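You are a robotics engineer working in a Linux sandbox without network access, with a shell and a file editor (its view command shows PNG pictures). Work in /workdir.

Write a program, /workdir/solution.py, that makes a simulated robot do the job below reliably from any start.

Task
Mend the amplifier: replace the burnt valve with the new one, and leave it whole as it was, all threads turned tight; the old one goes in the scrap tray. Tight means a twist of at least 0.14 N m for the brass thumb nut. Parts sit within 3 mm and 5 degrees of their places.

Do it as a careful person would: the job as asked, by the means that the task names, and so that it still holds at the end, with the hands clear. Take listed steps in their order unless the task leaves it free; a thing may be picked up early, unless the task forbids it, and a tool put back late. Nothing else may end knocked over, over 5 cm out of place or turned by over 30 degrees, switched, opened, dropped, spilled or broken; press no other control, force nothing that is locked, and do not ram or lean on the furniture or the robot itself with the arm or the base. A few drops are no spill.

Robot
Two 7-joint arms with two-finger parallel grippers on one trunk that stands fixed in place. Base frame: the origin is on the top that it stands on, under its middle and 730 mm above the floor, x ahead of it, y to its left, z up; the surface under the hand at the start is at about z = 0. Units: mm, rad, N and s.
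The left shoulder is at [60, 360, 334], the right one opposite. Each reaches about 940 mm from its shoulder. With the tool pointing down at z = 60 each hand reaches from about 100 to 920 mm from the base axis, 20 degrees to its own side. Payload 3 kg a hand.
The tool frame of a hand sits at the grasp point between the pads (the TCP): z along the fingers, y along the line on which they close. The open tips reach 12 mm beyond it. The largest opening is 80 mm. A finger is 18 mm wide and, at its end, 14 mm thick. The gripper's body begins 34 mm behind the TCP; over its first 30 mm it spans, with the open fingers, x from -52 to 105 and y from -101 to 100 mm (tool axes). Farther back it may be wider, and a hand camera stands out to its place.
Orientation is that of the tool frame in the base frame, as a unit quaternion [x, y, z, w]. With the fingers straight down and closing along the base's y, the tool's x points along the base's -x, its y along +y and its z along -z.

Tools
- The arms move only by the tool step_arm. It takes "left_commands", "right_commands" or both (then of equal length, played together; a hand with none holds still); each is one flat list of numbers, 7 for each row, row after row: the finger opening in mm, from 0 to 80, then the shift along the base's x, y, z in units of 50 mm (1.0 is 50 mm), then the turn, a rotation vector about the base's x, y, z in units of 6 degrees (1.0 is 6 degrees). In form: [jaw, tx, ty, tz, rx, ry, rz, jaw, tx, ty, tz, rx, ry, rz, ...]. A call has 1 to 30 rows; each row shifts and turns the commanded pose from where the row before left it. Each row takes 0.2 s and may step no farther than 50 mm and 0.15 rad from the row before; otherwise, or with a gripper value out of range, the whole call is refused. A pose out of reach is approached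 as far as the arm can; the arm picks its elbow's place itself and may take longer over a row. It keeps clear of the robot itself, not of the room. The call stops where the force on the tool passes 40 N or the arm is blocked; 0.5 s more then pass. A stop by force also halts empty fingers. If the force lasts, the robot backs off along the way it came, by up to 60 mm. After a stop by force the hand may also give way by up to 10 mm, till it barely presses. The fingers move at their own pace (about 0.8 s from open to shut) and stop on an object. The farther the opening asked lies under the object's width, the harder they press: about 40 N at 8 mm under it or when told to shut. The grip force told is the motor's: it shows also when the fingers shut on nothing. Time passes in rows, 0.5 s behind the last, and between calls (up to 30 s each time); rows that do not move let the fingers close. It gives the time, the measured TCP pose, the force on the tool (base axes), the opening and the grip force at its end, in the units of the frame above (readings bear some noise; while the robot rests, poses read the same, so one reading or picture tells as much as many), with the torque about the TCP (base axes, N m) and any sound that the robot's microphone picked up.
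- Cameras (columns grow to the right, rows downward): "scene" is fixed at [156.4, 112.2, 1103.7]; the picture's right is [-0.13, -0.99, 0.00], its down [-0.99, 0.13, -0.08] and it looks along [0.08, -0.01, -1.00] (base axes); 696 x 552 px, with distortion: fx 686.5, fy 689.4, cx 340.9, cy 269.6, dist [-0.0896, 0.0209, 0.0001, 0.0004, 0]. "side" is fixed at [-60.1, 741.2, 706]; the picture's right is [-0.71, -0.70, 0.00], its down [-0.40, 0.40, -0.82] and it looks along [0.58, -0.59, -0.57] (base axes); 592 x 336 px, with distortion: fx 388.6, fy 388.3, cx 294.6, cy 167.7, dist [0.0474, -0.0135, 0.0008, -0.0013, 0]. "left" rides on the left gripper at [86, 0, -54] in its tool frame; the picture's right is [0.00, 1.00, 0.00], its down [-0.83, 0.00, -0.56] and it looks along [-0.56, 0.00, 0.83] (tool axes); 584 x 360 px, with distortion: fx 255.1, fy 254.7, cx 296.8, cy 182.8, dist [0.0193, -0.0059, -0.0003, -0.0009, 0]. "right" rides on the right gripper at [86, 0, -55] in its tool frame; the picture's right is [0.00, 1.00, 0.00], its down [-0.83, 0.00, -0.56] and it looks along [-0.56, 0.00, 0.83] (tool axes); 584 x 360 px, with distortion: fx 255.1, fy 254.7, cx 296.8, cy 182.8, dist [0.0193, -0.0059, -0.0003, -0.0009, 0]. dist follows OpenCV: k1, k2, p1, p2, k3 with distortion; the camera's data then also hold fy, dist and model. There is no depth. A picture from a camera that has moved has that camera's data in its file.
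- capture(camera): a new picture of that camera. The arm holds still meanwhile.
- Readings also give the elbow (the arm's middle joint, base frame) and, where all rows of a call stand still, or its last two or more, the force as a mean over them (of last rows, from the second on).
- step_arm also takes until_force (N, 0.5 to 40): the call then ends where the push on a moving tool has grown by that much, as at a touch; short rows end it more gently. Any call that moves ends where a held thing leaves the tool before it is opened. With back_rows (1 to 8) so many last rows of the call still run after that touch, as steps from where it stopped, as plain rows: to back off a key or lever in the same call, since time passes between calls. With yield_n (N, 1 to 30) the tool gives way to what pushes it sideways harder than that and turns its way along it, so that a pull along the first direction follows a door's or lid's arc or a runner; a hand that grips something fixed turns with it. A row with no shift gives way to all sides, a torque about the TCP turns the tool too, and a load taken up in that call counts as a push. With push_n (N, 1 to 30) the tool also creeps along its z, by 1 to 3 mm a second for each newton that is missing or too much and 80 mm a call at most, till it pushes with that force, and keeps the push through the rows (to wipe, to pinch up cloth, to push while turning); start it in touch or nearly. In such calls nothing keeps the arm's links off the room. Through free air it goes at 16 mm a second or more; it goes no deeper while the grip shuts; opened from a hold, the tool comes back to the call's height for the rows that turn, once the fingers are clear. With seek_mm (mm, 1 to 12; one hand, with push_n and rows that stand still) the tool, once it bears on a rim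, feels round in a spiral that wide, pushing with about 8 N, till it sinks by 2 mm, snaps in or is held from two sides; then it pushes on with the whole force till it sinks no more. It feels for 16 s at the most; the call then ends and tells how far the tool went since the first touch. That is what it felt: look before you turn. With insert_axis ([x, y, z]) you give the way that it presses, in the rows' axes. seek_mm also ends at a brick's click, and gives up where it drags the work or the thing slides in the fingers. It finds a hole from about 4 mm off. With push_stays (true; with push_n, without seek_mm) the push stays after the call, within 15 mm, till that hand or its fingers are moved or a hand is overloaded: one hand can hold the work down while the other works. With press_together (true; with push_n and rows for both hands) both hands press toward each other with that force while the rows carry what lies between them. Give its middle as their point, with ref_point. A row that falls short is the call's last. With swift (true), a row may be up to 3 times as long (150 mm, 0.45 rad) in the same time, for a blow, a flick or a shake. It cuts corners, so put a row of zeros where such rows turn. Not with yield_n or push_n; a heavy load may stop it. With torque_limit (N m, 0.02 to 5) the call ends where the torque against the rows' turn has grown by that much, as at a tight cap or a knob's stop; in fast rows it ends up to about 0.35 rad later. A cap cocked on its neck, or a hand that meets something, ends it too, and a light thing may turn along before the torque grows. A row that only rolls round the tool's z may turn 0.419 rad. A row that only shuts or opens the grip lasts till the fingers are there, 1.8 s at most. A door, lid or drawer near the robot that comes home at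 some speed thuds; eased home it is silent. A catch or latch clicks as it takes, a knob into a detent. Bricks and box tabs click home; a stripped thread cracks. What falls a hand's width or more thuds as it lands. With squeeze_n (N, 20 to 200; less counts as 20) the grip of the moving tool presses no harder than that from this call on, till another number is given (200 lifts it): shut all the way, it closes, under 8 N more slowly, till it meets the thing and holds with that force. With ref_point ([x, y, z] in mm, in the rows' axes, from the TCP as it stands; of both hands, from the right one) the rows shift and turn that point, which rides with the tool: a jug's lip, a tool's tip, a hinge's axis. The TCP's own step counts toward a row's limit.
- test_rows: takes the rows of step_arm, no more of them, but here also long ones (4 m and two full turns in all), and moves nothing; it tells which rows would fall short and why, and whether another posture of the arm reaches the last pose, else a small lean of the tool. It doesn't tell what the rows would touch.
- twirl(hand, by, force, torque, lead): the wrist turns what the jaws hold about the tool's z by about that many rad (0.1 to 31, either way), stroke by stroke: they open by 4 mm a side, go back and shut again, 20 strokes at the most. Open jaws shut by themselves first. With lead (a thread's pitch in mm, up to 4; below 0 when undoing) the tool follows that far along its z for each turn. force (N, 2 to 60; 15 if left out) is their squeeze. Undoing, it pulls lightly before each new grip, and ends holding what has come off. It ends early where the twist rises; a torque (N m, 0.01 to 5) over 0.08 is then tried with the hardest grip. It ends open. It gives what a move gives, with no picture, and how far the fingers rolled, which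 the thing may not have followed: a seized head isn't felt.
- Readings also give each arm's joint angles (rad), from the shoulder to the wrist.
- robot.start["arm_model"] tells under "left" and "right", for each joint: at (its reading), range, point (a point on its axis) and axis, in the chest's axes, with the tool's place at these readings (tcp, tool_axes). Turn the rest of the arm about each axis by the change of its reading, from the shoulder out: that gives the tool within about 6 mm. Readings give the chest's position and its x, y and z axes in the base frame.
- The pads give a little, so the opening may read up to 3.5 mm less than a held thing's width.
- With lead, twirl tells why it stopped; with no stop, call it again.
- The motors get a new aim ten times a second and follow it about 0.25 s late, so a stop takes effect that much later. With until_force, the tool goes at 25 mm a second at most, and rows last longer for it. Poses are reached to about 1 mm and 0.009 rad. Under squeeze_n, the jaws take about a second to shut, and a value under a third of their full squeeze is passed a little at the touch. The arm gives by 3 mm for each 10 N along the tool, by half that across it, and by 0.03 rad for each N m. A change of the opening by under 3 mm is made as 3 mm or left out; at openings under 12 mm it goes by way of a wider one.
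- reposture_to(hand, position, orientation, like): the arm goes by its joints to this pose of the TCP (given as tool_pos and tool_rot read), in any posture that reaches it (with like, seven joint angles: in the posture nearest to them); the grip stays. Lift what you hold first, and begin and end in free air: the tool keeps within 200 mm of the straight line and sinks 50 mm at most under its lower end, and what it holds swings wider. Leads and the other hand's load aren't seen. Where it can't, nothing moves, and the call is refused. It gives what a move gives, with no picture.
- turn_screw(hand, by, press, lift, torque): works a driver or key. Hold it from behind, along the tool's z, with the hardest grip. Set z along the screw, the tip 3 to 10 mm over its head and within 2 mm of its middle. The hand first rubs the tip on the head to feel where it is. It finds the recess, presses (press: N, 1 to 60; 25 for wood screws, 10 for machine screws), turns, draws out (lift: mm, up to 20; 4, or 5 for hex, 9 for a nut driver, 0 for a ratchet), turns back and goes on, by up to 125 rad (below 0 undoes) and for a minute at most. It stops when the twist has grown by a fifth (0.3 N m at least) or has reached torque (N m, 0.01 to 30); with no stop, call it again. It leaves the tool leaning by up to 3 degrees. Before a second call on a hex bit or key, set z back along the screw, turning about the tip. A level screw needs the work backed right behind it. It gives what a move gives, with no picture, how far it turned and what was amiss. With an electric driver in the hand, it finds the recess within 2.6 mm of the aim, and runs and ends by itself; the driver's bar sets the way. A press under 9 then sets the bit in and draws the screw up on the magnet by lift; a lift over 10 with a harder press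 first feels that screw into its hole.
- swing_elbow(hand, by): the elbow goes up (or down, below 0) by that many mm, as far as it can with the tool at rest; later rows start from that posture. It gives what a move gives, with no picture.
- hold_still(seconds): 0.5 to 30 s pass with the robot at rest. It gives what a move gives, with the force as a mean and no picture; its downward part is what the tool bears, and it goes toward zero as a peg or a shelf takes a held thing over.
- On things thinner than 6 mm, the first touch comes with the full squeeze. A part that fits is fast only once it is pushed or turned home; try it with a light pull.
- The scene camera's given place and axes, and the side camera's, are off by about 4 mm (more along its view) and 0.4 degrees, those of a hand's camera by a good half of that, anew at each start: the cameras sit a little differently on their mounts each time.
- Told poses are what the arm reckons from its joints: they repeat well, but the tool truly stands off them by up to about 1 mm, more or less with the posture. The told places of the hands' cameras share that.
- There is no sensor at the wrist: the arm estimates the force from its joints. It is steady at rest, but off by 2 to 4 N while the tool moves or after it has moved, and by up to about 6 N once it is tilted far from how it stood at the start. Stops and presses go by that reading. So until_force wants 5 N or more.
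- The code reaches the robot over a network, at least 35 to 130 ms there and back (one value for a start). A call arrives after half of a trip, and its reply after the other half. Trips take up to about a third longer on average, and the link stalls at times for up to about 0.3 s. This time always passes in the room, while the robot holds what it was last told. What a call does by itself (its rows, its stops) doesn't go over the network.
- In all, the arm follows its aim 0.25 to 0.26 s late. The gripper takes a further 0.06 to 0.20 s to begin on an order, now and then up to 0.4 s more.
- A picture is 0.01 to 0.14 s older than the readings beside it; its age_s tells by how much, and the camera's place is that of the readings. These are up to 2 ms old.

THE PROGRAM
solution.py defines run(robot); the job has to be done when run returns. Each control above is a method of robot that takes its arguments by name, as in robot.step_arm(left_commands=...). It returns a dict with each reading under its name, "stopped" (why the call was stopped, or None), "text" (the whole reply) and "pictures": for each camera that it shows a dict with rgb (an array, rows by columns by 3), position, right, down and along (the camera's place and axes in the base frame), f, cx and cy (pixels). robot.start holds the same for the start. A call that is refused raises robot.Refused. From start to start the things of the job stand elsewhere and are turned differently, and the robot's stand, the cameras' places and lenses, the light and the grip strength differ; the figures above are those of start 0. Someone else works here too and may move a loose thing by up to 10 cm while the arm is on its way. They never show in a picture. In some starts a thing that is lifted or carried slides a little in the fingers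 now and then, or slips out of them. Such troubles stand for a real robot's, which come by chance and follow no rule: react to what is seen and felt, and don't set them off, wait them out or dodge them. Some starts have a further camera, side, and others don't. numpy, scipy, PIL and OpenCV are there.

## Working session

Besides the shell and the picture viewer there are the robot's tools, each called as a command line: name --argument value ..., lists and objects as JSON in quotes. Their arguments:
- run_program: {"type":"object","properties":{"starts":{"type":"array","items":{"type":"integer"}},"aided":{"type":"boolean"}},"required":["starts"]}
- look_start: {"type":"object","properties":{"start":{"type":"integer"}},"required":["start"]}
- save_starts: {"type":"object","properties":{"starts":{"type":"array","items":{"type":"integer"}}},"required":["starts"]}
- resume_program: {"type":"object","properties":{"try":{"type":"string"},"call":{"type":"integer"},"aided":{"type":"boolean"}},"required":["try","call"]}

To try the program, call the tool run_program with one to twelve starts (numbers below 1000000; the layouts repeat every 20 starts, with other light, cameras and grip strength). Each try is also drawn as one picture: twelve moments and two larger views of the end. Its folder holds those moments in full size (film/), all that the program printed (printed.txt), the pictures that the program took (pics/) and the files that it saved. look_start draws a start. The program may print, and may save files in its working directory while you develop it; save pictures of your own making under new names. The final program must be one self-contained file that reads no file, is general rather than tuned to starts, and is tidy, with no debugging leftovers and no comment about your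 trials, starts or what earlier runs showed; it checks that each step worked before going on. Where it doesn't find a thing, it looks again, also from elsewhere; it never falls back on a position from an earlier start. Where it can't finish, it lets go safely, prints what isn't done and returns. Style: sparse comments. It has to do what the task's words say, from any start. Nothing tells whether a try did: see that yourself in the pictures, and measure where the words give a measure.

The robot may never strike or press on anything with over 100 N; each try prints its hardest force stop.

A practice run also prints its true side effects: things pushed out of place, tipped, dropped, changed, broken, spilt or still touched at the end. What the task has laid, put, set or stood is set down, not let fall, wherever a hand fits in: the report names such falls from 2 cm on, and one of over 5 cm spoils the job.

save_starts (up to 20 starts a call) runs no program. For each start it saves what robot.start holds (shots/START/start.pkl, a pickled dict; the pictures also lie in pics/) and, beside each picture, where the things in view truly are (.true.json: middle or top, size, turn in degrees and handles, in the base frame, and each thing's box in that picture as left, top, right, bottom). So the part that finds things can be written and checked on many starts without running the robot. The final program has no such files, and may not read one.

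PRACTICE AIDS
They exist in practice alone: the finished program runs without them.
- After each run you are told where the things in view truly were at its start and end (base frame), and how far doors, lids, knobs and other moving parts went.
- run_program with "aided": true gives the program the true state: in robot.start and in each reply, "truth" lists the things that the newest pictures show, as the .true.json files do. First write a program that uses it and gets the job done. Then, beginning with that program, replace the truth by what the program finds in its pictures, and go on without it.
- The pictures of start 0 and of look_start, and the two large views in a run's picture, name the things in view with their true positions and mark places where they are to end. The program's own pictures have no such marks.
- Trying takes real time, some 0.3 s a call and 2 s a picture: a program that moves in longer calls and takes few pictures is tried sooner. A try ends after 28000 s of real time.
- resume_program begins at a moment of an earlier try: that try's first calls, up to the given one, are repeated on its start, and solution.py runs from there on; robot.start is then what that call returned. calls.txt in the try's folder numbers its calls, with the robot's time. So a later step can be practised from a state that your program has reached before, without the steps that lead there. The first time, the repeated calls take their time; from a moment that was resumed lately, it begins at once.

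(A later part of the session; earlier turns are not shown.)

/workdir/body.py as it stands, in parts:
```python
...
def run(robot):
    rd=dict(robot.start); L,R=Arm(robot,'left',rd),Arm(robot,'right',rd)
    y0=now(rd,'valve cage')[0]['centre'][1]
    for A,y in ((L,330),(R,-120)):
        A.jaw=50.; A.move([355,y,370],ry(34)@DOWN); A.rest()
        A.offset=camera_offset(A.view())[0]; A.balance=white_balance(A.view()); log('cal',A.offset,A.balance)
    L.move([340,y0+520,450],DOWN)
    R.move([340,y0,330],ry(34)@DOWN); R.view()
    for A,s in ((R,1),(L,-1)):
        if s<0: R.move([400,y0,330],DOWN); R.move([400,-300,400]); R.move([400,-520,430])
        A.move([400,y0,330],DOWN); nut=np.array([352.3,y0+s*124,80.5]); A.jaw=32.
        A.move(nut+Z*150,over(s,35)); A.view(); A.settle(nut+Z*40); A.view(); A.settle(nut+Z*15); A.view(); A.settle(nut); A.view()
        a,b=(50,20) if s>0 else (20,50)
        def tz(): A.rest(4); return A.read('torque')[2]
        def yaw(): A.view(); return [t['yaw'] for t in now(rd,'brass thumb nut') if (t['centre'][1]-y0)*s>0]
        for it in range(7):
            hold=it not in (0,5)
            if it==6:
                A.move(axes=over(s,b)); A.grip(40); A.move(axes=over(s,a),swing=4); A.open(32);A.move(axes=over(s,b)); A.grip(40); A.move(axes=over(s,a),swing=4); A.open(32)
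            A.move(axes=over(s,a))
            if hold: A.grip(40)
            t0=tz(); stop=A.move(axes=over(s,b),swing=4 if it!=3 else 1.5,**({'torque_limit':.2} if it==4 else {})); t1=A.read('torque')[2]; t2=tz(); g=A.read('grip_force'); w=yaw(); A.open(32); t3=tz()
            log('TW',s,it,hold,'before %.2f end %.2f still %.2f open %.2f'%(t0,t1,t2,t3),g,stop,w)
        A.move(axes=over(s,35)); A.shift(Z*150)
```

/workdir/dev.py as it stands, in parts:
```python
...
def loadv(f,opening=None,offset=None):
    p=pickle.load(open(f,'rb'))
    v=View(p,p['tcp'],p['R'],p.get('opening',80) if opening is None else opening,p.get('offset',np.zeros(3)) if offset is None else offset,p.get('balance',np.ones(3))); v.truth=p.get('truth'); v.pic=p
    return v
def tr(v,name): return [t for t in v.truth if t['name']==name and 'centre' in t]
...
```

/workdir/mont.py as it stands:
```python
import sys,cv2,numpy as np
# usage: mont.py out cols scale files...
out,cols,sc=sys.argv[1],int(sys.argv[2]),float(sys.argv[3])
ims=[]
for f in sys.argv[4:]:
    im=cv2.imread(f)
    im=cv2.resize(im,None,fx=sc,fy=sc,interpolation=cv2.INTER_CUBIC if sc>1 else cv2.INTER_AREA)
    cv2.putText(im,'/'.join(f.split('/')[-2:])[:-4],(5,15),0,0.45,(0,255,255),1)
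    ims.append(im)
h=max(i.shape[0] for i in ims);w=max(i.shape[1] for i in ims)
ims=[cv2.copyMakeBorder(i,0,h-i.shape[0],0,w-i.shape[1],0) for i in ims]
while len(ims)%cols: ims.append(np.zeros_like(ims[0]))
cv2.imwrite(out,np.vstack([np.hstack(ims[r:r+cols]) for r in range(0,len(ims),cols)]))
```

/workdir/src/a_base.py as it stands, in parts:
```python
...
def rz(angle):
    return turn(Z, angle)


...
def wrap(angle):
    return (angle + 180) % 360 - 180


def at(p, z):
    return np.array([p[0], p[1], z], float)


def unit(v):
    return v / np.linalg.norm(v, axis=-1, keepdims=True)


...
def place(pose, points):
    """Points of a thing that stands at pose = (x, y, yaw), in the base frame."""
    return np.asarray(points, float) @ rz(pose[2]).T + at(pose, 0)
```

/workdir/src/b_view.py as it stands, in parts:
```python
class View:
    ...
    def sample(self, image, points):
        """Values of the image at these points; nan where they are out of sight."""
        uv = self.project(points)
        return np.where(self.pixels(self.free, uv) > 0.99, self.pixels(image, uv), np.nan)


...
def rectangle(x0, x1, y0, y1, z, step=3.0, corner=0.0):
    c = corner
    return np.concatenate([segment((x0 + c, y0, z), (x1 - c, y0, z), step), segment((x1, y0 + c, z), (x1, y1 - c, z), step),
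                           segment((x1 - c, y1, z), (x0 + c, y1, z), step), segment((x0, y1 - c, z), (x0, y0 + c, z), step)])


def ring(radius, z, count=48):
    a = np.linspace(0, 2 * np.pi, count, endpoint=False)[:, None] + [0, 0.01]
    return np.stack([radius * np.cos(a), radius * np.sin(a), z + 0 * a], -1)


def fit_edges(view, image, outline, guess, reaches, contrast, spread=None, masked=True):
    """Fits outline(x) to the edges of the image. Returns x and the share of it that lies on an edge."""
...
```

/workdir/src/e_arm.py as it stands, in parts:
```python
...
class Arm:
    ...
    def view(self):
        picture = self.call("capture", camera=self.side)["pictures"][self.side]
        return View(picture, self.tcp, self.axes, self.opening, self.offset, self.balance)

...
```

View /workdir/v/m.png

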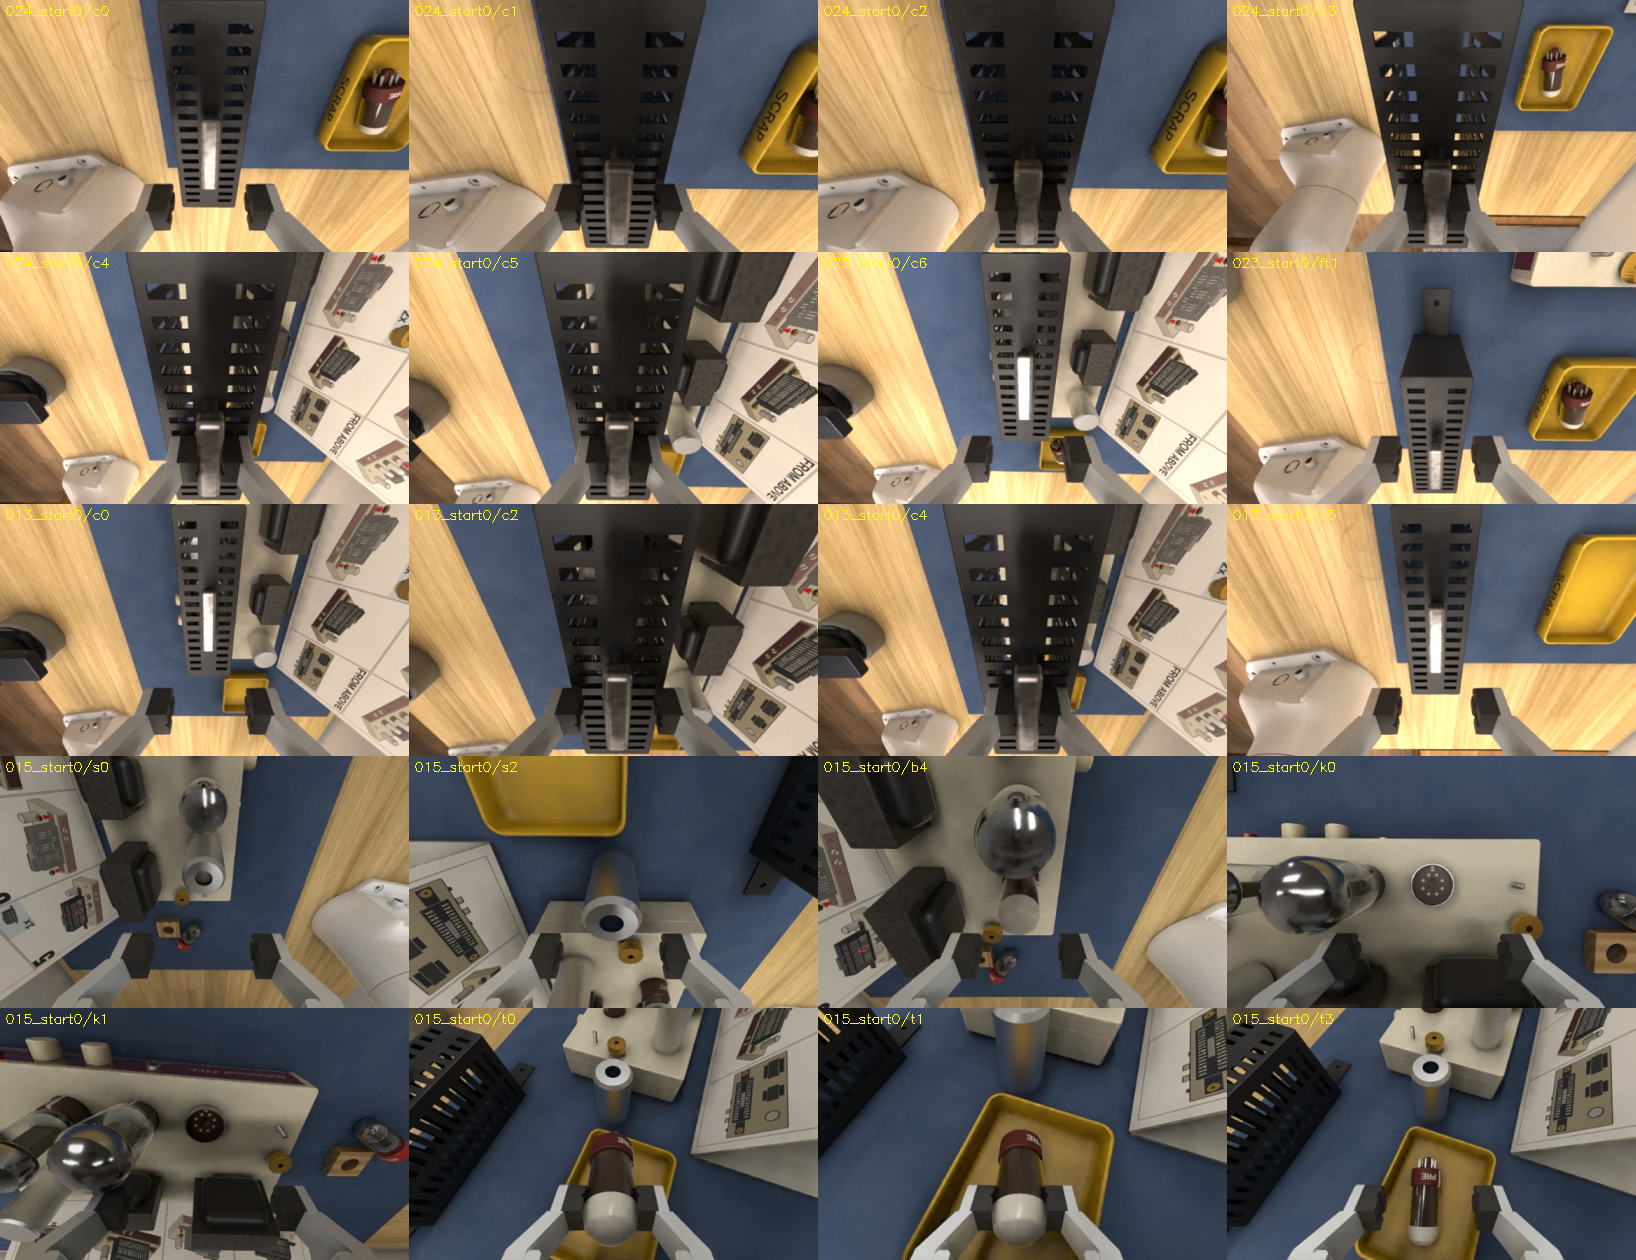

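```bash
cd /workdir && for n in 012 015 016 018 019 022; do echo "#### $n"; sed -n '/^def run/,$p' runs/${n}_start0/solution.py | cut -c1-240; done; grep -v "^T " runs/012_start0/printed.txt | cut -c1-200 | head -40
```

```text
#### 012
def run(robot):
    st = {'last': dict(robot.start)}
    L, Rr = Arm(robot,'left',st), Arm(robot,'right',st)
    y0=125
    def nuts(): print('NUT',[(t['centre'],t['yaw']) for t in now(st,'brass thumb nut')])
    def park(arm,s,zz):
        arm.by(Z*14)
        spot=np.array([384,y0+s*131,zz-8])
        arm.move([*spot[:2],arm.p[2]],step=15); arm.move(spot+Z*5,step=10); arm.move(spot-Z*3,until_force=5,step=4); arm.shot(f'p{s}a'); arm.grip(28); arm.shot(f'p{s}b'); arm.by(Z*40); arm.shot(f'p{s}c'); nuts()
        arm.by(Z*100); arm.shot(f'p{s}d')
    L.move([340,y0+520,450],DOWN)
    Rr.move([400,y0,330],DOWN,jaw=80); Rr.move([400,-300,400]); Rr.move([400,-520,430])
    arm,s=L,-1
    nut = np.array([352.5,y0+s*124,80.5])
    arm.move([400,y0,330], DOWN)
    arm.move(nut+[0,0,150], over(s,35)); arm.shot(f'n{s}_150')
    arm.move(nut+[0,0,40], over(s,35),jaw=32); arm.shot(f'n{s}_40')
    arm.move(nut, over(s,35), step=10); arm.shot(f'n{s}_0')
    arm.move(nut, over(s,50)); arm.shot(f'n{s}_a')
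    arm.grip(0,squeeze_n=35); arm.move(nut, over(s,20),ang=.07); arm.shot(f'n{s}_b'); nuts()
    QUIET[0]=True
    for it in range(9):
        roll(arm,nut,over(s,25),1,6); nut[2]=min(84.5,nut[2]+.9)
        arm.shot(f'r{s}_{it}'); nuts()
        if it>=3:
            arm.grip(0,squeeze_n=25); z0=arm.pos[2]; arm.by(Z*3)
            if arm.pos[2]-z0>2: break
            arm.move(nut)
    QUIET[0]=False
    park(arm,s,z0)
    R=rz(90)@DOWN
    L.move([400,y0,330],DOWN,jaw=40); L.shot('c00'); L.move([352,y0,260],R,jaw=40); L.shot('c0'); L.move([352,y0,200]); L.shot('c1'); L.move([352,y0,171],step=10); L.shot('c2')
    L.grip(0,squeeze_n=200); L.shot('c3'); L.by(Z*20,step=5); L.still(); L.shot('c3b'); L.by(Z*85,step=15); L.shot('c4'); L.shot('c4s','side')
#### 015
def run(robot):
    st = {'last': dict(robot.start)}
    L, Rr = Arm(robot,'left',st), Arm(robot,'right',st)
    y0=125
    def tell(*names): print('T',[(t['name'][:9],t['centre'],t['yaw'],t['tilt']) for n in names for t in now(st,n)])
    QUIET[0]=True
    L.by(Z*120); L.move([400,y0+100,400],DOWN,jaw=80); L.move([340,y0+520,450],DOWN)
    o=robot.test_rows(right_commands=[80,0,10,-2,0,0,0, 80,0,10,0,0,0,0, 80,0,-10,0,0,0,15]); print({k:v for k,v in o.items() if k!='pictures'})
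    o=robot.test_rows(right_commands=[80,0,10,-2,0,0,0]); print({k:v for k,v in o.items() if k!='pictures'})
    A=Rr; R=rz(90)@DOWN
    A.move([400,y0,300],DOWN); A.shot('a0')
    QUIET[0]=False
    A.move([352.5,y0+56,215],R,jaw=56); A.shot('s0')
    A.move([352.5,y0+56,150]); A.move([352.5,y0+56,122],step=10); A.grip(0,squeeze_n=30); A.by(Z*15,step=5); A.move([352.5,y0+56,215],step=20)
    A.move([400,y0-185,215],step=30); A.move([400,y0-185,82],step=30); A.move([400,y0-185,66],until_force=6,step=5); A.grip(56); A.by(Z*40); A.shot('s2'); A.by(Z*100); tell('valve shield')
    A.move([352.5,y0+56,215],jaw=44); A.move([352.5,y0+56,150]); A.shot('b4')
    A.move([352.5,y0+56,114],step=10); A.grip(0,squeeze_n=30); A.shot('b6'); A.by(Z*20,step=3); A.by(Z*85,step=20); A.shot('b7')
    A.move([439,y0-290,220],DOWN,step=30)
    Rt=lean(-70,58)@rz(180); A.move(R=lean(-70,0)@rz(180))
    A.move([444,y0-303,120],Rt,step=30); A.shot('t0'); A.move([444,y0-303,65],step=15); A.move([444,y0-303,40],until_force=5,step=5); A.shot('t1'); A.shot('t1s','side'); tell('burnt valve'); A.grip(50); A.shot('t2'); A.by(Z*60); A.shot('t3'
    A.by(Z*100); A.move([400,y0,300],DOWN,jaw=80)
    QUIET[0]=True
    A.look([352,y0+56,60],150,lean(0,30)@rz(180)); A.shot('k0')
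    A.look([352,y0+56,60],170,DOWN); A.shot('k1')
#### 016
def run(robot):
    st = {'last': dict(robot.start)}
    L, Rr = Arm(robot,'left',st), Arm(robot,'right',st)
    y0=125
    def tell(*names): print('T',[(t['name'][:9],t['centre'],t['yaw'],t['tilt']) for n in names for t in now(st,n)])
    QUIET[0]=True
    Rr.by(Z*130); Rr.move([400,-300,400],DOWN); Rr.move([400,-520,430])
    A=L
    A.move([440,y0+250,280],lean(0,30)@rz(180),jaw=80); A.shot('v0')
    A.look([427,y0+250,26],150,lean(0,34)@rz(180)); A.shot('blk')
    A.by(Z*60)
    v=now(st,'new valve')[0]; c=np.array(v['centre']); g=v['yaw']; a=rz(g)[:,0]
    R=rz(g)@DOWN
    QUIET[0]=False
    A.move(c+a*8+Z*110,R,jaw=44); A.shot('v1'); A.move([*(c+a*8)[:2],39.5],step=15); A.shot('v2'); A.grip(0,squeeze_n=25); A.shot('v3'); A.by(Z*30,step=10); A.shot('v4'); tell('new valve')
    A.move([408,y0+340,70],DOWN,step=20); A.move([408,y0+340,35],until_force=5,step=6); A.grip(44); A.by(Z*70); A.shot('v5'); tell('new valve')
    v=now(st,'new valve')[0]; c=np.array(v['centre']); g=v['yaw']; a=rz(g)[:,0]
    R=rz(g)@ry(45)@DOWN; p=c+a*13; p[2]=28.5
    A.move(p+Z*80,R,jaw=50); A.shot('w0'); A.move(p+Z*25); A.shot('w1'); A.move(p,step=10); A.shot('w2'); A.grip(0,squeeze_n=30); A.shot('w3'); A.by(Z*70,step=15); A.shot('w4'); tell('new valve')
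    R=rz(-60)@ry(-45)@DOWN
    A.move(A.p+Z*20,rz(-30)@DOWN); A.move([427,y0+250,115],R); A.shot('w5'); A.shot('w5s','side'); tell('new valve')
#### 018
def run(robot):
    st = {'last': dict(robot.start)}
    L, Rr = Arm(robot,'left',st), Arm(robot,'right',st)
    y0=125
    def tell(*names): print('T',[(t['name'][:9],t['centre'],t['yaw'],t['tilt']) for n in names for t in now(st,n)])
    A=L; QUIET[0]=True
    A.move([426.3,y0+250,79],rz(-190)@DOWN,jaw=44); A.shot('g0'); A.grip(0,squeeze_n=200); A.shot('g1'); A.by(Z*30,step=10); A.by(Z*80); A.shot('g2'); tell('new valve')
    R=rz(-40)@DOWN
    A.move([427,y0+250,190],R); A.shot('g3'); A.move([353,y0+56,190]); A.shot('g4'); A.move([353,y0+56,150]); A.shot('g5'); tell('new valve')
    for i,(d,w) in enumerate([((3,0),0),((0,2),0),((0,0),25),((0,0),12),((1.2,0),0),((0,0),6),((0,0),0)]):
        b=np.array([353+d[0],y0+56+d[1],0])
        A.move(b+Z*134,rz(w)@R); 
        print('offset',d,w)
        A.move(b+Z*108,until_force=5,step=5); A.shot(f'j{i}'); tell('new valve')
        if i<6: A.move([*A.p[:2],134],step=10)
    QUIET[0]=False
    for i in range(6): A.by(-Z*2)
    A.shot('k'); tell('new valve','amplifier chassis')
#### 019
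def run(robot):
    st = {'last': dict(robot.start)}
    L, Rr = Arm(robot,'left',st), Arm(robot,'right',st)
    y0=125
    def tell(*names): print('T',[(t['name'][:9],t['centre'],t['yaw'],t['tilt']) for n in names for t in now(st,n)])
    A=L; R=rz(-39)@DOWN
    for i,(d,w) in enumerate([((0,0),0),((0,0),10),((0,0),20),((0,0),0)]):
        b=np.array([353.6+d[0],y0+55.2+d[1],0])
        A.move(b+Z*134,rz(w)@R); 
        print('offset',d,w)
        A.move(b+Z*108,until_force=3,step=2.5); A.shot(f'j{i}'); tell('new valve')
        if i<3: A.move([*A.p[:2],134],step=10)
    for i in range(6): A.by(-Z*1.5)
    A.shot('k'); tell('new valve','amplifier chassis')
#### 022
def run(robot):
    st = {'last': dict(robot.start)}
    L, Rr = Arm(robot,'left',st), Arm(robot,'right',st)
    y0=125
    def tell(*names): print('T',[(t['name'][:9],t['centre'],t['yaw'],t['tilt']) for n in names for t in now(st,n)])
    A=L
    A.p=np.array([353.9,179.7,111.5]); A.by(Z*2.5); A.grip(40); A.by(Z*70); A.shot('a'); tell('new valve')
    QUIET[0]=True
    A.by(Z*100); A.move([340,y0+520,450],DOWN,jaw=80)
    A=Rr; R=rz(90)@DOWN
    A.move([400,-59,300],R,jaw=56); A.move([399,-59,130]); A.shot('s0'); A.move([399.3,-59.3,72],step=20); A.grip(0,squeeze_n=30); A.move([399.3,-59.3,215]); A.move([353,181,215]); A.move([353,181,185]); A.shot('s1'); tell('valve shield')
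    for d in ((0,0),(2,0),(0,2.5)):
        print(d); A.move([353+d[0],181+d[1],140],step=15); A.move([*A.p[:2],116],until_force=5,step=5); A.shot(); tell('valve shield','new valve')
        A.move([*A.p[:2],140],step=5)
    A.move([355,179,133])
    o=A.path([(0,A.p,A.Rc)]*3,'seek',push_n=12,seek_mm=4); A.sync(); A.shot('s2'); tell('valve shield','new valve')
    QUIET[0]=False
    for i in range(3): A.by(-Z*2)
    A.by(Z*6); A.grip(56); A.by(Z*60); A.shot('s3'); tell('valve shield','new valve','amplifier chassis')
96.1 l move cmd [340. 645. 450.] at [339.3 645.  450.3] rerr 0.11 F [0.3, -3.5, -1.8] T [0.51, 0.01, 0.03] op 80.0 0.1 j [-0.3  -0.56 -0.39  2.27 -0.21  1.4  -0.6 ] 
99.9 r move cmd [400. 125. 330.] at [399.4 125.  329.6] rerr 0.36 F [0.7, 1.4, 1.3] T [-0.03, 0.07, 0.02] op 79.8 0.0 j [ 0.74  0.13  0.23  1.91 -0.03  1.1   0.98] 
103.4 r move cmd [ 400. -300.  400.] at [ 399.6 -299.7  400.1] rerr 0.28 F [2.5, 0.8, 1.3] T [0.16, 0.14, 0.13] op 79.8 0.0 j [ 0.42 -0.7  -0.2   2.52 -0.13  1.31  0.3 ] 
105.2 r move cmd [ 400. -520.  430.] at [ 399.6 -519.5  430.4] rerr 0.50 F [-0.6, 0.9, 0.6] T [0.07, -0.14, -0.01] op 79.8 0.0 j [ 0.26 -0.7  -0.54  2.37 -0.34  1.41 -0.12] 
108.7 l move cmd [400. 125. 330.] at [399.3 125.4 329.3] rerr 0.16 F [-0.6, 0.4, -2.2] T [-0.02, 0.12, 0.0] op 80.0 0.0 j [ 0.07 -0.46  0.5   2.49  0.24  1.07  0.4 ] 
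112.9 l move cmd [352.5   1.  230.5] at [353.1   1.2 231.3] rerr 0.16 F [-1.4, 0.3, 1.7] T [0.0, 0.0, 0.17] op 80.0 0.0 j [ 0.33  0.08  0.76  2.28 -0.65  1.22 -0.72] 
114.1 l move cmd [352.5   1.  120.5] at [352.6   1.2 120.1] rerr 0.40 F [-2.1, -0.6, 2.5] T [-0.04, -0.06, 0.22] op 31.5 0.0 j [ 0.36  0.38  0.71  2.28 -0.91  1.14 -0.46] 
115.6 l move cmd [352.5   1.   80.5] at [352.5   1.2  80.5] rerr 0.19 F [-1.1, -0.9, 3.5] T [0.03, -0.02, 0.26] op 31.5 0.1 j [ 0.4   0.48  0.66  2.26 -0.99  1.12 -0.39] 
116.8 l move cmd [352.5   1.   80.5] at [352.8   1.7  80.3] rerr 0.17 F [-0.6, 1.0, 0.8] T [0.01, 0.04, 0.12] op 31.5 0.2 j [ 0.39  0.43  0.66  2.35 -1.16  1.   -0.49] 
118.1 l grip cmd [352.5   1.   80.5] at [353.3   1.1  80.4] rerr 0.17 F [0.2, 0.2, 0.4] T [0.0, -0.07, -0.08] op 21.0 30.6 j [ 0.39  0.43  0.66  2.34 -1.16  1.   -0.49] 
120.2 l move cmd [352.5   1.   80.5] at [352.9   1.5  80.4] rerr 0.44 F [-1.3, 0.1, 1.4] T [0.11, -0.06, 0.08] op 21.0 30.8 j [ 0.41  0.53  0.64  2.17 -0.84  1.2  -0.28] 
NUT [([386.0, 256.0, 67.0], -8.0), ([353.0, 1.0, 70.0], -60.0)]
NUT [([386.0, 256.0, 67.0], -8.0), ([353.0, 1.0, 71.0], 54.0)]
NUT [([386.0, 256.0, 67.0], -8.0), ([353.0, 1.0, 72.0], -171.0)]
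NUT [([386.0, 256.0, 67.0], -8.0), ([353.0, 1.0, 73.0], -59.0)]
NUT [([386.0, 256.0, 67.0], -8.0), ([353.0, 1.0, 74.0], 8.0)]
NUT [([386.0, 256.0, 67.0], -8.0), ([352.0, 1.0, 75.0], -67.0)]
166.4 l move cmd [352.5   1.  101.1] at [352.6   2.1 101.5] rerr 0.13 F [-1.4, -0.1, -1.1] T [0.16, -0.08, 0.06] op 21.2 23.7 j [ 0.38  0.46  0.68  2.22 -0.85  1.19 -0.35] 
167.6 l move cmd [384.   -6.  101.1] at [384.2  -4.2 101.1] rerr 0.17 F [-3.1, -0.4, 2.5] T [-0.27, -0.12, -0.02] op 21.2 23.2 j [ 0.38  0.5   0.65  2.14 -0.88  1.21 -0.39] 
168.6 l move cmd [384.   -6.   81.5] at [383.9  -5.2  81.8] rerr 0.13 F [-1.1, 0.7, 3.5] T [-0.21, 0.05, 0.17] op 21.2 23.7 j [ 0.4   0.55  0.62  2.13 -0.91  1.19 -0.36] 
169.7 l move cmd [384.   -6.   77.8] at [383.9  -5.2  77.8] rerr 0.17 F [-0.5, -2.3, 2.7] T [0.18, 0.16, 0.24] op 21.2 23.9 j [ 0.4   0.56  0.62  2.13 -0.92  1.19 -0.35] ["stopped in row 2 (left hand)
171.2 l grip cmd [384.   -6.   77.8] at [384.   -5.2  77.9] rerr 0.17 F [-0.5, -1.7, 1.8] T [0.12, 0.04, 0.17] op 28.1 0.1 j [ 0.4   0.56  0.62  2.13 -0.92  1.19 -0.35] 
172.1 l move cmd [384.   -6.  117.8] at [384.   -4.4 117.9] rerr 0.13 F [-1.5, 0.0, -0.6] T [-0.05, -0.04, 0.11] op 28.1 0.0 j [ 0.37  0.46  0.66  2.15 -0.85  1.22 -0.42] 
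NUT [([386.0, 256.0, 67.0], -8.0), ([383.0, -6.0, 67.0], -67.0)]
173.3 l move cmd [384.   -6.  217.8] at [384.   -4.8 218.1] rerr 0.24 F [-0.4, -0.1, 0.6] T [0.02, 0.07, 0.03] op 28.1 0.1 j [ 0.32  0.23  0.73  2.15 -0.67  1.32 -0.59] 
177.2 l move cmd [400. 125. 330.] at [399.5 126.2 330.1] rerr 0.36 F [0.8, -1.7, -4.0] T [0.27, 0.15, -0.06] op 40.1 0.1 j [ 0.07 -0.47  0.5   2.49  0.24  1.07  0.41] 
180.4 l move cmd [352. 125. 260.] at [352.1 126.3 259.7] rerr 0.30 F [1.3, -2.8, -1.2] T [0.37, 0.2, 0.05] op 40.1 0.0 j [-0.15 -0.62  0.83  2.69  0.54  0.98  1.83] 
181.4 l move cmd [352. 125. 200.] at [351.9 125.9 200. ] rerr 0.30 F [-0.2, -2.8, -0.1] T [0.28, 0.08, 0.11] op 40.1 0.1 j [-0.2  -0.47  0.95  2.75  0.56  0.76  1.84] 
182.7 l move cmd [352. 125. 171.] at [352.  126.3 170.9] rerr 0.30 F [1.2, -3.1, 1.7] T [0.32, 0.12, 0.11] op 40.1 0.0 j [-0.25 -0.37  1.02  2.77  0.53  0.64  1.86] 
183.9 l grip cmd [352. 125. 171.] at [352.1 126.3 170.9] rerr 0.30 F [1.9, -2.9, 1.5] T [0.33, 0.14, 0.07] op 11.8 39.8 j [-0.25 -0.36  1.02  2.77  0.53  0.64  1.86] 
185.4 l move cmd [352. 125. 191.] at [351.8 126.6 190.6] rerr 0.30 F [1.0, -1.0, -6.1] T [0.2, 0.18, -0.03] op 11.8 39.6 j [-0.21 -0.44  0.97  2.76  0.55  0.72  1.85] 
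186.5 l still cmd [352. 125. 191.] at [351.9 126.6 190.5] rerr 0.30 F [1.0, -1.0, -6.1] T [0.19, 0.18, -0.03] op 11.8 39.9 j [-0.21 -0.44  0.97  2.76  0.55  0.72  1.85] 
188.3 l move cmd [352. 125. 276.] at [351.9 126.6 275.9] rerr 0.30 F [2.1, -1.3, -5.3] T [0.18, 0.32, -0.03] op 11.8 39.7 j [-0.13 -0.65  0.79  2.67  0.52  1.03  1.83] 
```

```bash
cd /workdir && sed -n '/^def run/,$p' runs/017_start0/solution.py | cut -c1-240; python mont.py v/m.png 4 0.7 runs/016_start0/{blk,w0,w1,w3,w5}.png runs/017_start0/{i2,i4,i6,i7-60,i7-120,i7-180}.png runs/018_start0/{g0,g2,g4,g5,k}.png
```

```text
def run(robot):
    st = {'last': dict(robot.start)}
    L, Rr = Arm(robot,'left',st), Arm(robot,'right',st)
    y0=125
    def tell(*names): print('T',[(t['name'][:9],t['centre'],t['yaw'],t['tilt']) for n in names for t in now(st,n)])
    A=L; print(A.get('elbow'))
    R=rz(-60)@ry(-47)@DOWN
    base=np.array([427,y0+250,0])-rz(-60)[:,0]*3.5
    A.move(base+Z*90,R); A.shot('i0'); tell('new valve')
    for i,d in enumerate([(0,0),(1.5,0),(-1.5,0),(0,1.5),(0,-1.5),(3,0),(0,3),(0,0)]):
        QUIET[0]=True
        A.move(base+[*d,86]); 
        if i==0: A.shot('i1')
        print('offset',d)
        A.move(base+[*d,60],until_force=5,step=5); A.shot(f'j{i}'); tell('new valve')
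        if i<7: A.move([*A.p[:2],86],step=10)
    A.grip(50); A.shot('i2'); tell('new valve'); A.by(-R[:,2]*50); A.by(Z*60); A.shot('i3'); tell('new valve')
    A.move([427,y0+250,170],DOWN,jaw=60); A.shot('i4'); A.move([427,y0+250,110]); A.shot('i5'); A.move([427,y0+250,79]); A.shot('i6')
    for k in (-60,-120,-180): A.move(R=rz(k)@DOWN); A.shot(f'i7{k}')
    QUIET[0]=False; A.still(1)
```

View /workdir/v/m.png

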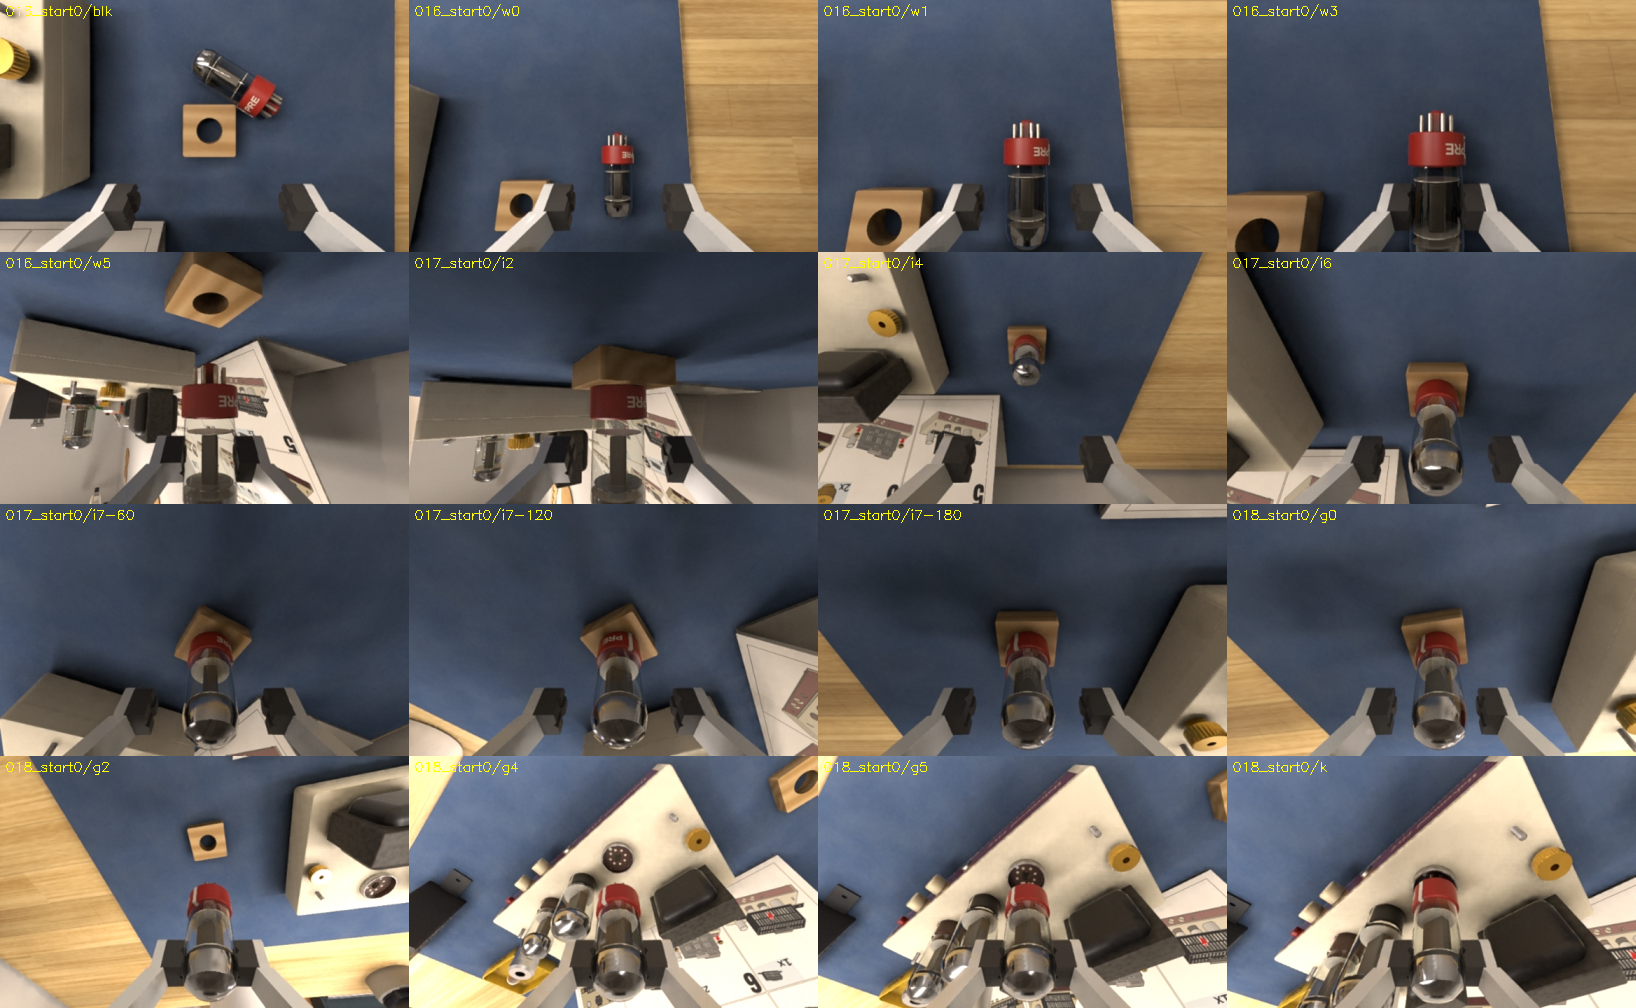

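```bash
cd /workdir && python mont.py v/m.png 4 0.7 runs/025_start0/m1_{150,40,g,up,ov,t}.png runs/025_start0/m-1_{150,40,g,up,ov,t}.png
```

```text
(no output)
```

View /workdir/v/m.png

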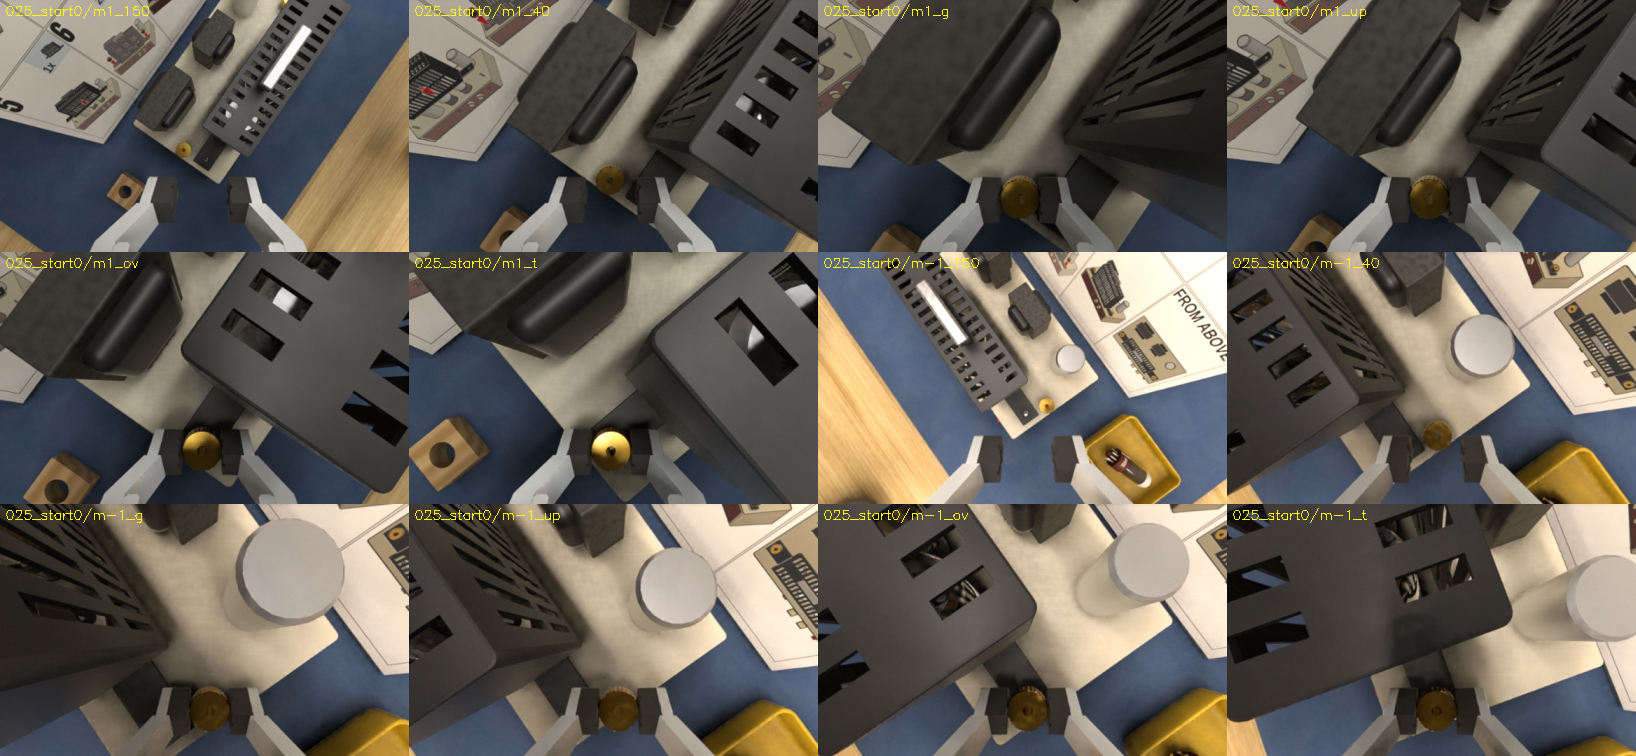

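```bash
cd /workdir && cat > src/c_find.py <<'EOF'
def grid(x, y, z=0.0):
    return np.stack(np.meshgrid(x, y, z, indexing="ij"), -1)[:, :, 0]


def beyond(pose, box, points):
    """How far the points lie outside the box (x0, x1, y0, y1) of a thing at this pose."""
    x, y, _ = np.moveaxis((points - at(pose, 0)) @ rz(pose[2]), -1, 0)
    return np.max([box[0] - x, x - box[1], box[2] - y, y - box[3]], 0)


def climb(score, x, steps, rounds=5):
    moves = np.stack(np.meshgrid(*[np.arange(-2, 3)] * len(x)), -1).reshape(-1, len(x)) * steps
    for k in range(rounds):
        trials = x + moves / 2 ** k
        scores = score(trials)
        x = trials[np.argmax(scores)]
    return x, float(scores.max())


class Ground:
    """The bench from above, put together from several views."""

    points = grid(np.arange(100, 760, CELL), np.arange(-600, 800, CELL))

    def __init__(self, views):
        self.views = views
        warm = self.warmth(MAT_Z)
        self.mat = ndimage.binary_opening((warm < MAT_WARM).any(0))
        self.thing = np.isfinite(warm).any(0) & ~self.mat
        self.on_mat = np.zeros(self.mat.shape, np.uint8)
        wide = cv2.findNonZero(ndimage.binary_opening(self.mat, iterations=5).astype(np.uint8))
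        if wide is not None:
            cv2.fillConvexPoly(self.on_mat, cv2.convexHull(wide), 1)
        self.on_mat = self.on_mat > 0

    def warmth(self, z):
        return np.array([view.sample(view.warm, self.points + z * Z) for view in self.views])

    def coloured(self, low, high, z):
        """1 where the views show such a warmth at height z, -1 where they show another, 0 out of sight."""
        warm = self.warmth(z)
        return np.isfinite(warm).any(0) * np.where(((warm < low) | (warm > high)).any(0), -1.0, 1.0)

    def match(self, evidence, box, yaws, least, band=12):
        """The pose at which the evidence is high inside the box and low around it, or None."""
        span = np.arange(0, np.abs(box).max() * 1.5 + band, CELL)
        span = np.r_[-span[:0:-1], span]
        best, pose = least, None
        for yaw in yaws:
            out = beyond((0, 0, yaw), box, grid(span, span))
            inner, outer = out < 0, (out > 0) & (out < band)
            fit = cv2.filter2D(evidence, -1, inner / inner.sum() - outer / outer.sum(), borderType=cv2.BORDER_CONSTANT) / 2
            if fit.max() > best:
                best, pose = fit.max(), at(self.points.reshape(-1, 3)[fit.argmax()], yaw)
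        return pose

    def amplifier(self):
        return self.match(self.thing * 1.0 - self.mat, (-51, 127, -147, 147), range(-45, 46, 3), 0.6)

    def tray(self):
        return self.match(self.coloured(0.35, 1, 38), TRAY, range(-90, 90, 6), 0.45)

    def block(self):
        return self.match(self.coloured(0.14, 0.4, 26), BLOCK, range(-45, 45, 9), 0.45, band=8)


def fit_chassis(view, pose, reaches=(9, 5, 2.5, 2)):
    """The amplifier's pose from the edges of its chassis, or None."""
    edges = rectangle(*CHASSIS, CHASSIS_Z, corner=7)
    pose, share = fit_edges(view, view.light, lambda x: place(x, edges), pose, reaches, 0.25, spread=(6, 6, 2))
    return pose if share > 0.25 else None


def find_disc(view, image, near, radius, reach, contrast):
    """The middle of a level disc at the height of near that stands out in the image, or None."""
    span = np.arange(-reach, reach + 0.1, radius / 6)
    centres = near + grid(span, span).reshape(-1, 1, 3)
    inner, outer = (view.sample(image, centres + ring(share * radius, 0, 16)[:, 0]) for share in (0.75, 1.35))
    score = np.nan_to_num(np.clip(inner - outer, -3 * contrast, 3 * contrast)).mean(1)
    guess = at(centres[np.argmax(score - 1e-4 * contrast * np.linalg.norm(centres[:, 0] - near, axis=1)), 0], radius)
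    pixel = np.linalg.norm(near - view.eye) / view.focal[0]
    reaches = max(3, 0.35 * radius / pixel), 3, 2
    x, share = fit_edges(view, image, lambda x: ring(x[2], near[2]) + at(x, 0), guess, reaches, contrast)
    return at(x, near[2]) if share > 0.5 and abs(x[2] / radius - 1) < 0.18 else None


def find_nut(view, near, reach):
    return find_disc(view, view.warm, near, 11.0, reach, 0.05)


def find_valve(view, near, reach, avoid=None):
    """The pose of the new valve as it lies on the mat; its yaw points from the pins to the glass."""
    red = np.clip((view.red - 0.11) / 0.1, 0, 1)
    mat = np.clip((-view.warm - 0.05) / 0.12, 0, 1)
    solid = 1 - np.maximum(red, mat)
    around = np.radians([-70, -40, 0, 40, 70])
    parts = [(red, 1, [(t, 15 * np.sin(a), 15 * np.cos(a)) for t in (-26.5, -23, -19, -15, -11.5) for a in around]),
             (red, -0.5, [(t, s, 0) for t in (-26, -19, -12) for s in (-17.5, 17.5)]),
             (red, -0.5, [(-8, 14 * np.sin(a), 14 * np.cos(a)) for a in around[1:4]]),
             (solid, 0.6, [(t, 0, 0) for t in (4, 10, 16, 22)] + [(t, s, 0) for t in (26, 30) for s in (-8, 0, 8)]),
             (mat, 0.4, [(t, s, 0) for t in (8, 20, 26, 32) for s in (-15, 15)])]

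    def score(poses):
        angle = np.radians(poses[:, 2])
        along = np.stack([np.cos(angle), np.sin(angle), 0 * angle], 1)
        centre = poses * [1, 1, 0] + VALVE_Z * Z
        across = unit(np.cross(along, view.eye - centre))
        frame = np.stack([along, across, np.cross(across, along)], 1)
        return sum(weight * np.nan_to_num(view.sample(image, centre[:, None] + np.array(spots) @ frame), nan=0.4).mean(1)
                   for image, weight, spots in parts)

    span = np.arange(-reach - 35, reach + 35, CELL)
    points = at(near, VALVE_Z) + grid(span, span)
    labels, count = ndimage.label(ndimage.binary_closing(view.sample(red, points) > 0.5, iterations=2))
    best, pose = 1.3, None
    for label in range(1, count + 1):
        blob = points[labels == label]
        if 200 < len(blob) * CELL ** 2 < 2500 and (avoid is None or beyond(avoid, TRAY, blob.mean(0)) > 0):
            trials = np.array([at(blob.mean(0) + 20 * rz(yaw)[:, 0], yaw) for yaw in range(0, 360, 10)])
            x, fit = climb(score, trials[np.argmax(score(trials))], (3, 3, 6))
            if fit > best:
                best, pose = fit, x
    return pose
EOF
cat > src/a_const.py <<'EOF'
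FINGER_PARTS = ([(-2, 13), (16, 13), (16, -12), (-2, -12)], [(-2, -8), (17, -8), (34, -36), (-2, -36)])
CELL = 2.0
MAT_Z, MAT_WARM = 10.0, -0.1
CHASSIS, CHASSIS_Z = (-37.4, 102.6, -145, 145), 60.0
TRAY = (-50, 50, -65, 65)
BLOCK = (-22, 22, -22, 22)
VALVE_Z = 25.0


EOF
cat > t.py <<'EOF'
from dev import *
import time
for f in sorted(glob.glob('v/sv_*L.pkl')):
    vs=[loadv(f),loadv(f.replace('L.','R.'))]
    t0=time.time();g=Ground(vs); a=g.amplifier(); t=g.tray(); b=g.block(); 
    y0=tr(vs[0],'valve cage')[0]['centre'][1]; o=np.array([0,y0,0])
    val=find_valve(vs[0],np.array([400,250]),450,t); T=tr(vs[0],'new valve')[0]
    print(f[5:7],a-o,t-o,b-o,[fit_chassis(v,a)-o for v in vs],val-[*T['centre'][:2],T['yaw']%360],find_valve(vs[1],np.array([400,250]),450,t),round(time.time()-t0,1))
for f in sorted(glob.glob('v/vv_*.pkl')):
    v=loadv(f); T=tr(v,'new valve')
    if not T: continue
    T=T[0]; val=find_valve(v,T['centre'],100)
    print(f[5:-4],None if val is None else np.r_[val[:2]-T['centre'][:2],wrap(val[2]-T['yaw'])].round(1),end=' | ')
EOF
python t.py
```

```text
29 [352.  -1.   0.] [ 438. -291.    0.] [426. 247.   0.] [array([364.68,  -3.3 ,   2.17]), array([366.73, -11.91,   0.31])] [-0.09 -1.37  1.5 ] None 1.4
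30 [352.   1.   0.] [ 438. -289.    0.] [426. 249.   0.] [array([363.06,   2.42,   1.71]), array([367.17,  -5.82,   0.29])] [ 2.17 -1.    2.25] None 1.3
31 [352.  -3.   0.] [ 440. -291.    0.] [426. 245.   0.] [array([360.37,  -1.08,   0.52]), array([367.74,  -8.08,   0.23])] [-2.12  1.11  1.25] None 1.2
34 [352.  -3.   0.] [ 438. -287.    0.] [426. 251.   0.] [array([363.31,  -1.8 ,   1.95]), array([366.97,  -5.01,  -0.06])] [-2.06  0.6   1.12] [352.67 356.21 151.88] 1.3
37 [352.   1.   0.] [ 438. -287.    0.] [426. 249.   0.] [array([362.84,  -1.17,   1.54]), array([366.31, -10.01,   0.2 ])] [0.2  1.1  0.38] None 1.2
38 [354.  -1.   0.] [ 438. -291.    0.] [426. 249.   0.] [array([364.49,  -1.92,   1.92]), array([367.44, -11.04,   0.14])] [-2.23 -1.71  1.12] None 1.3Traceback (most recent call last):
  File "/workdir/t.py", line 8, in <module>
    print(f[5:7],a-o,t-o,b-o,[fit_chassis(v,a)-o for v in vs],val-[*T['centre'][:2],T['yaw']%360],find_valve(vs[1],np.array([400,250]),450,t),round(time.time()-t0,1))
                              ~~~~~~~~~~~~~~~~^~
TypeError: unsupported operand type(s) for -: 'NoneType' and 'float'
```

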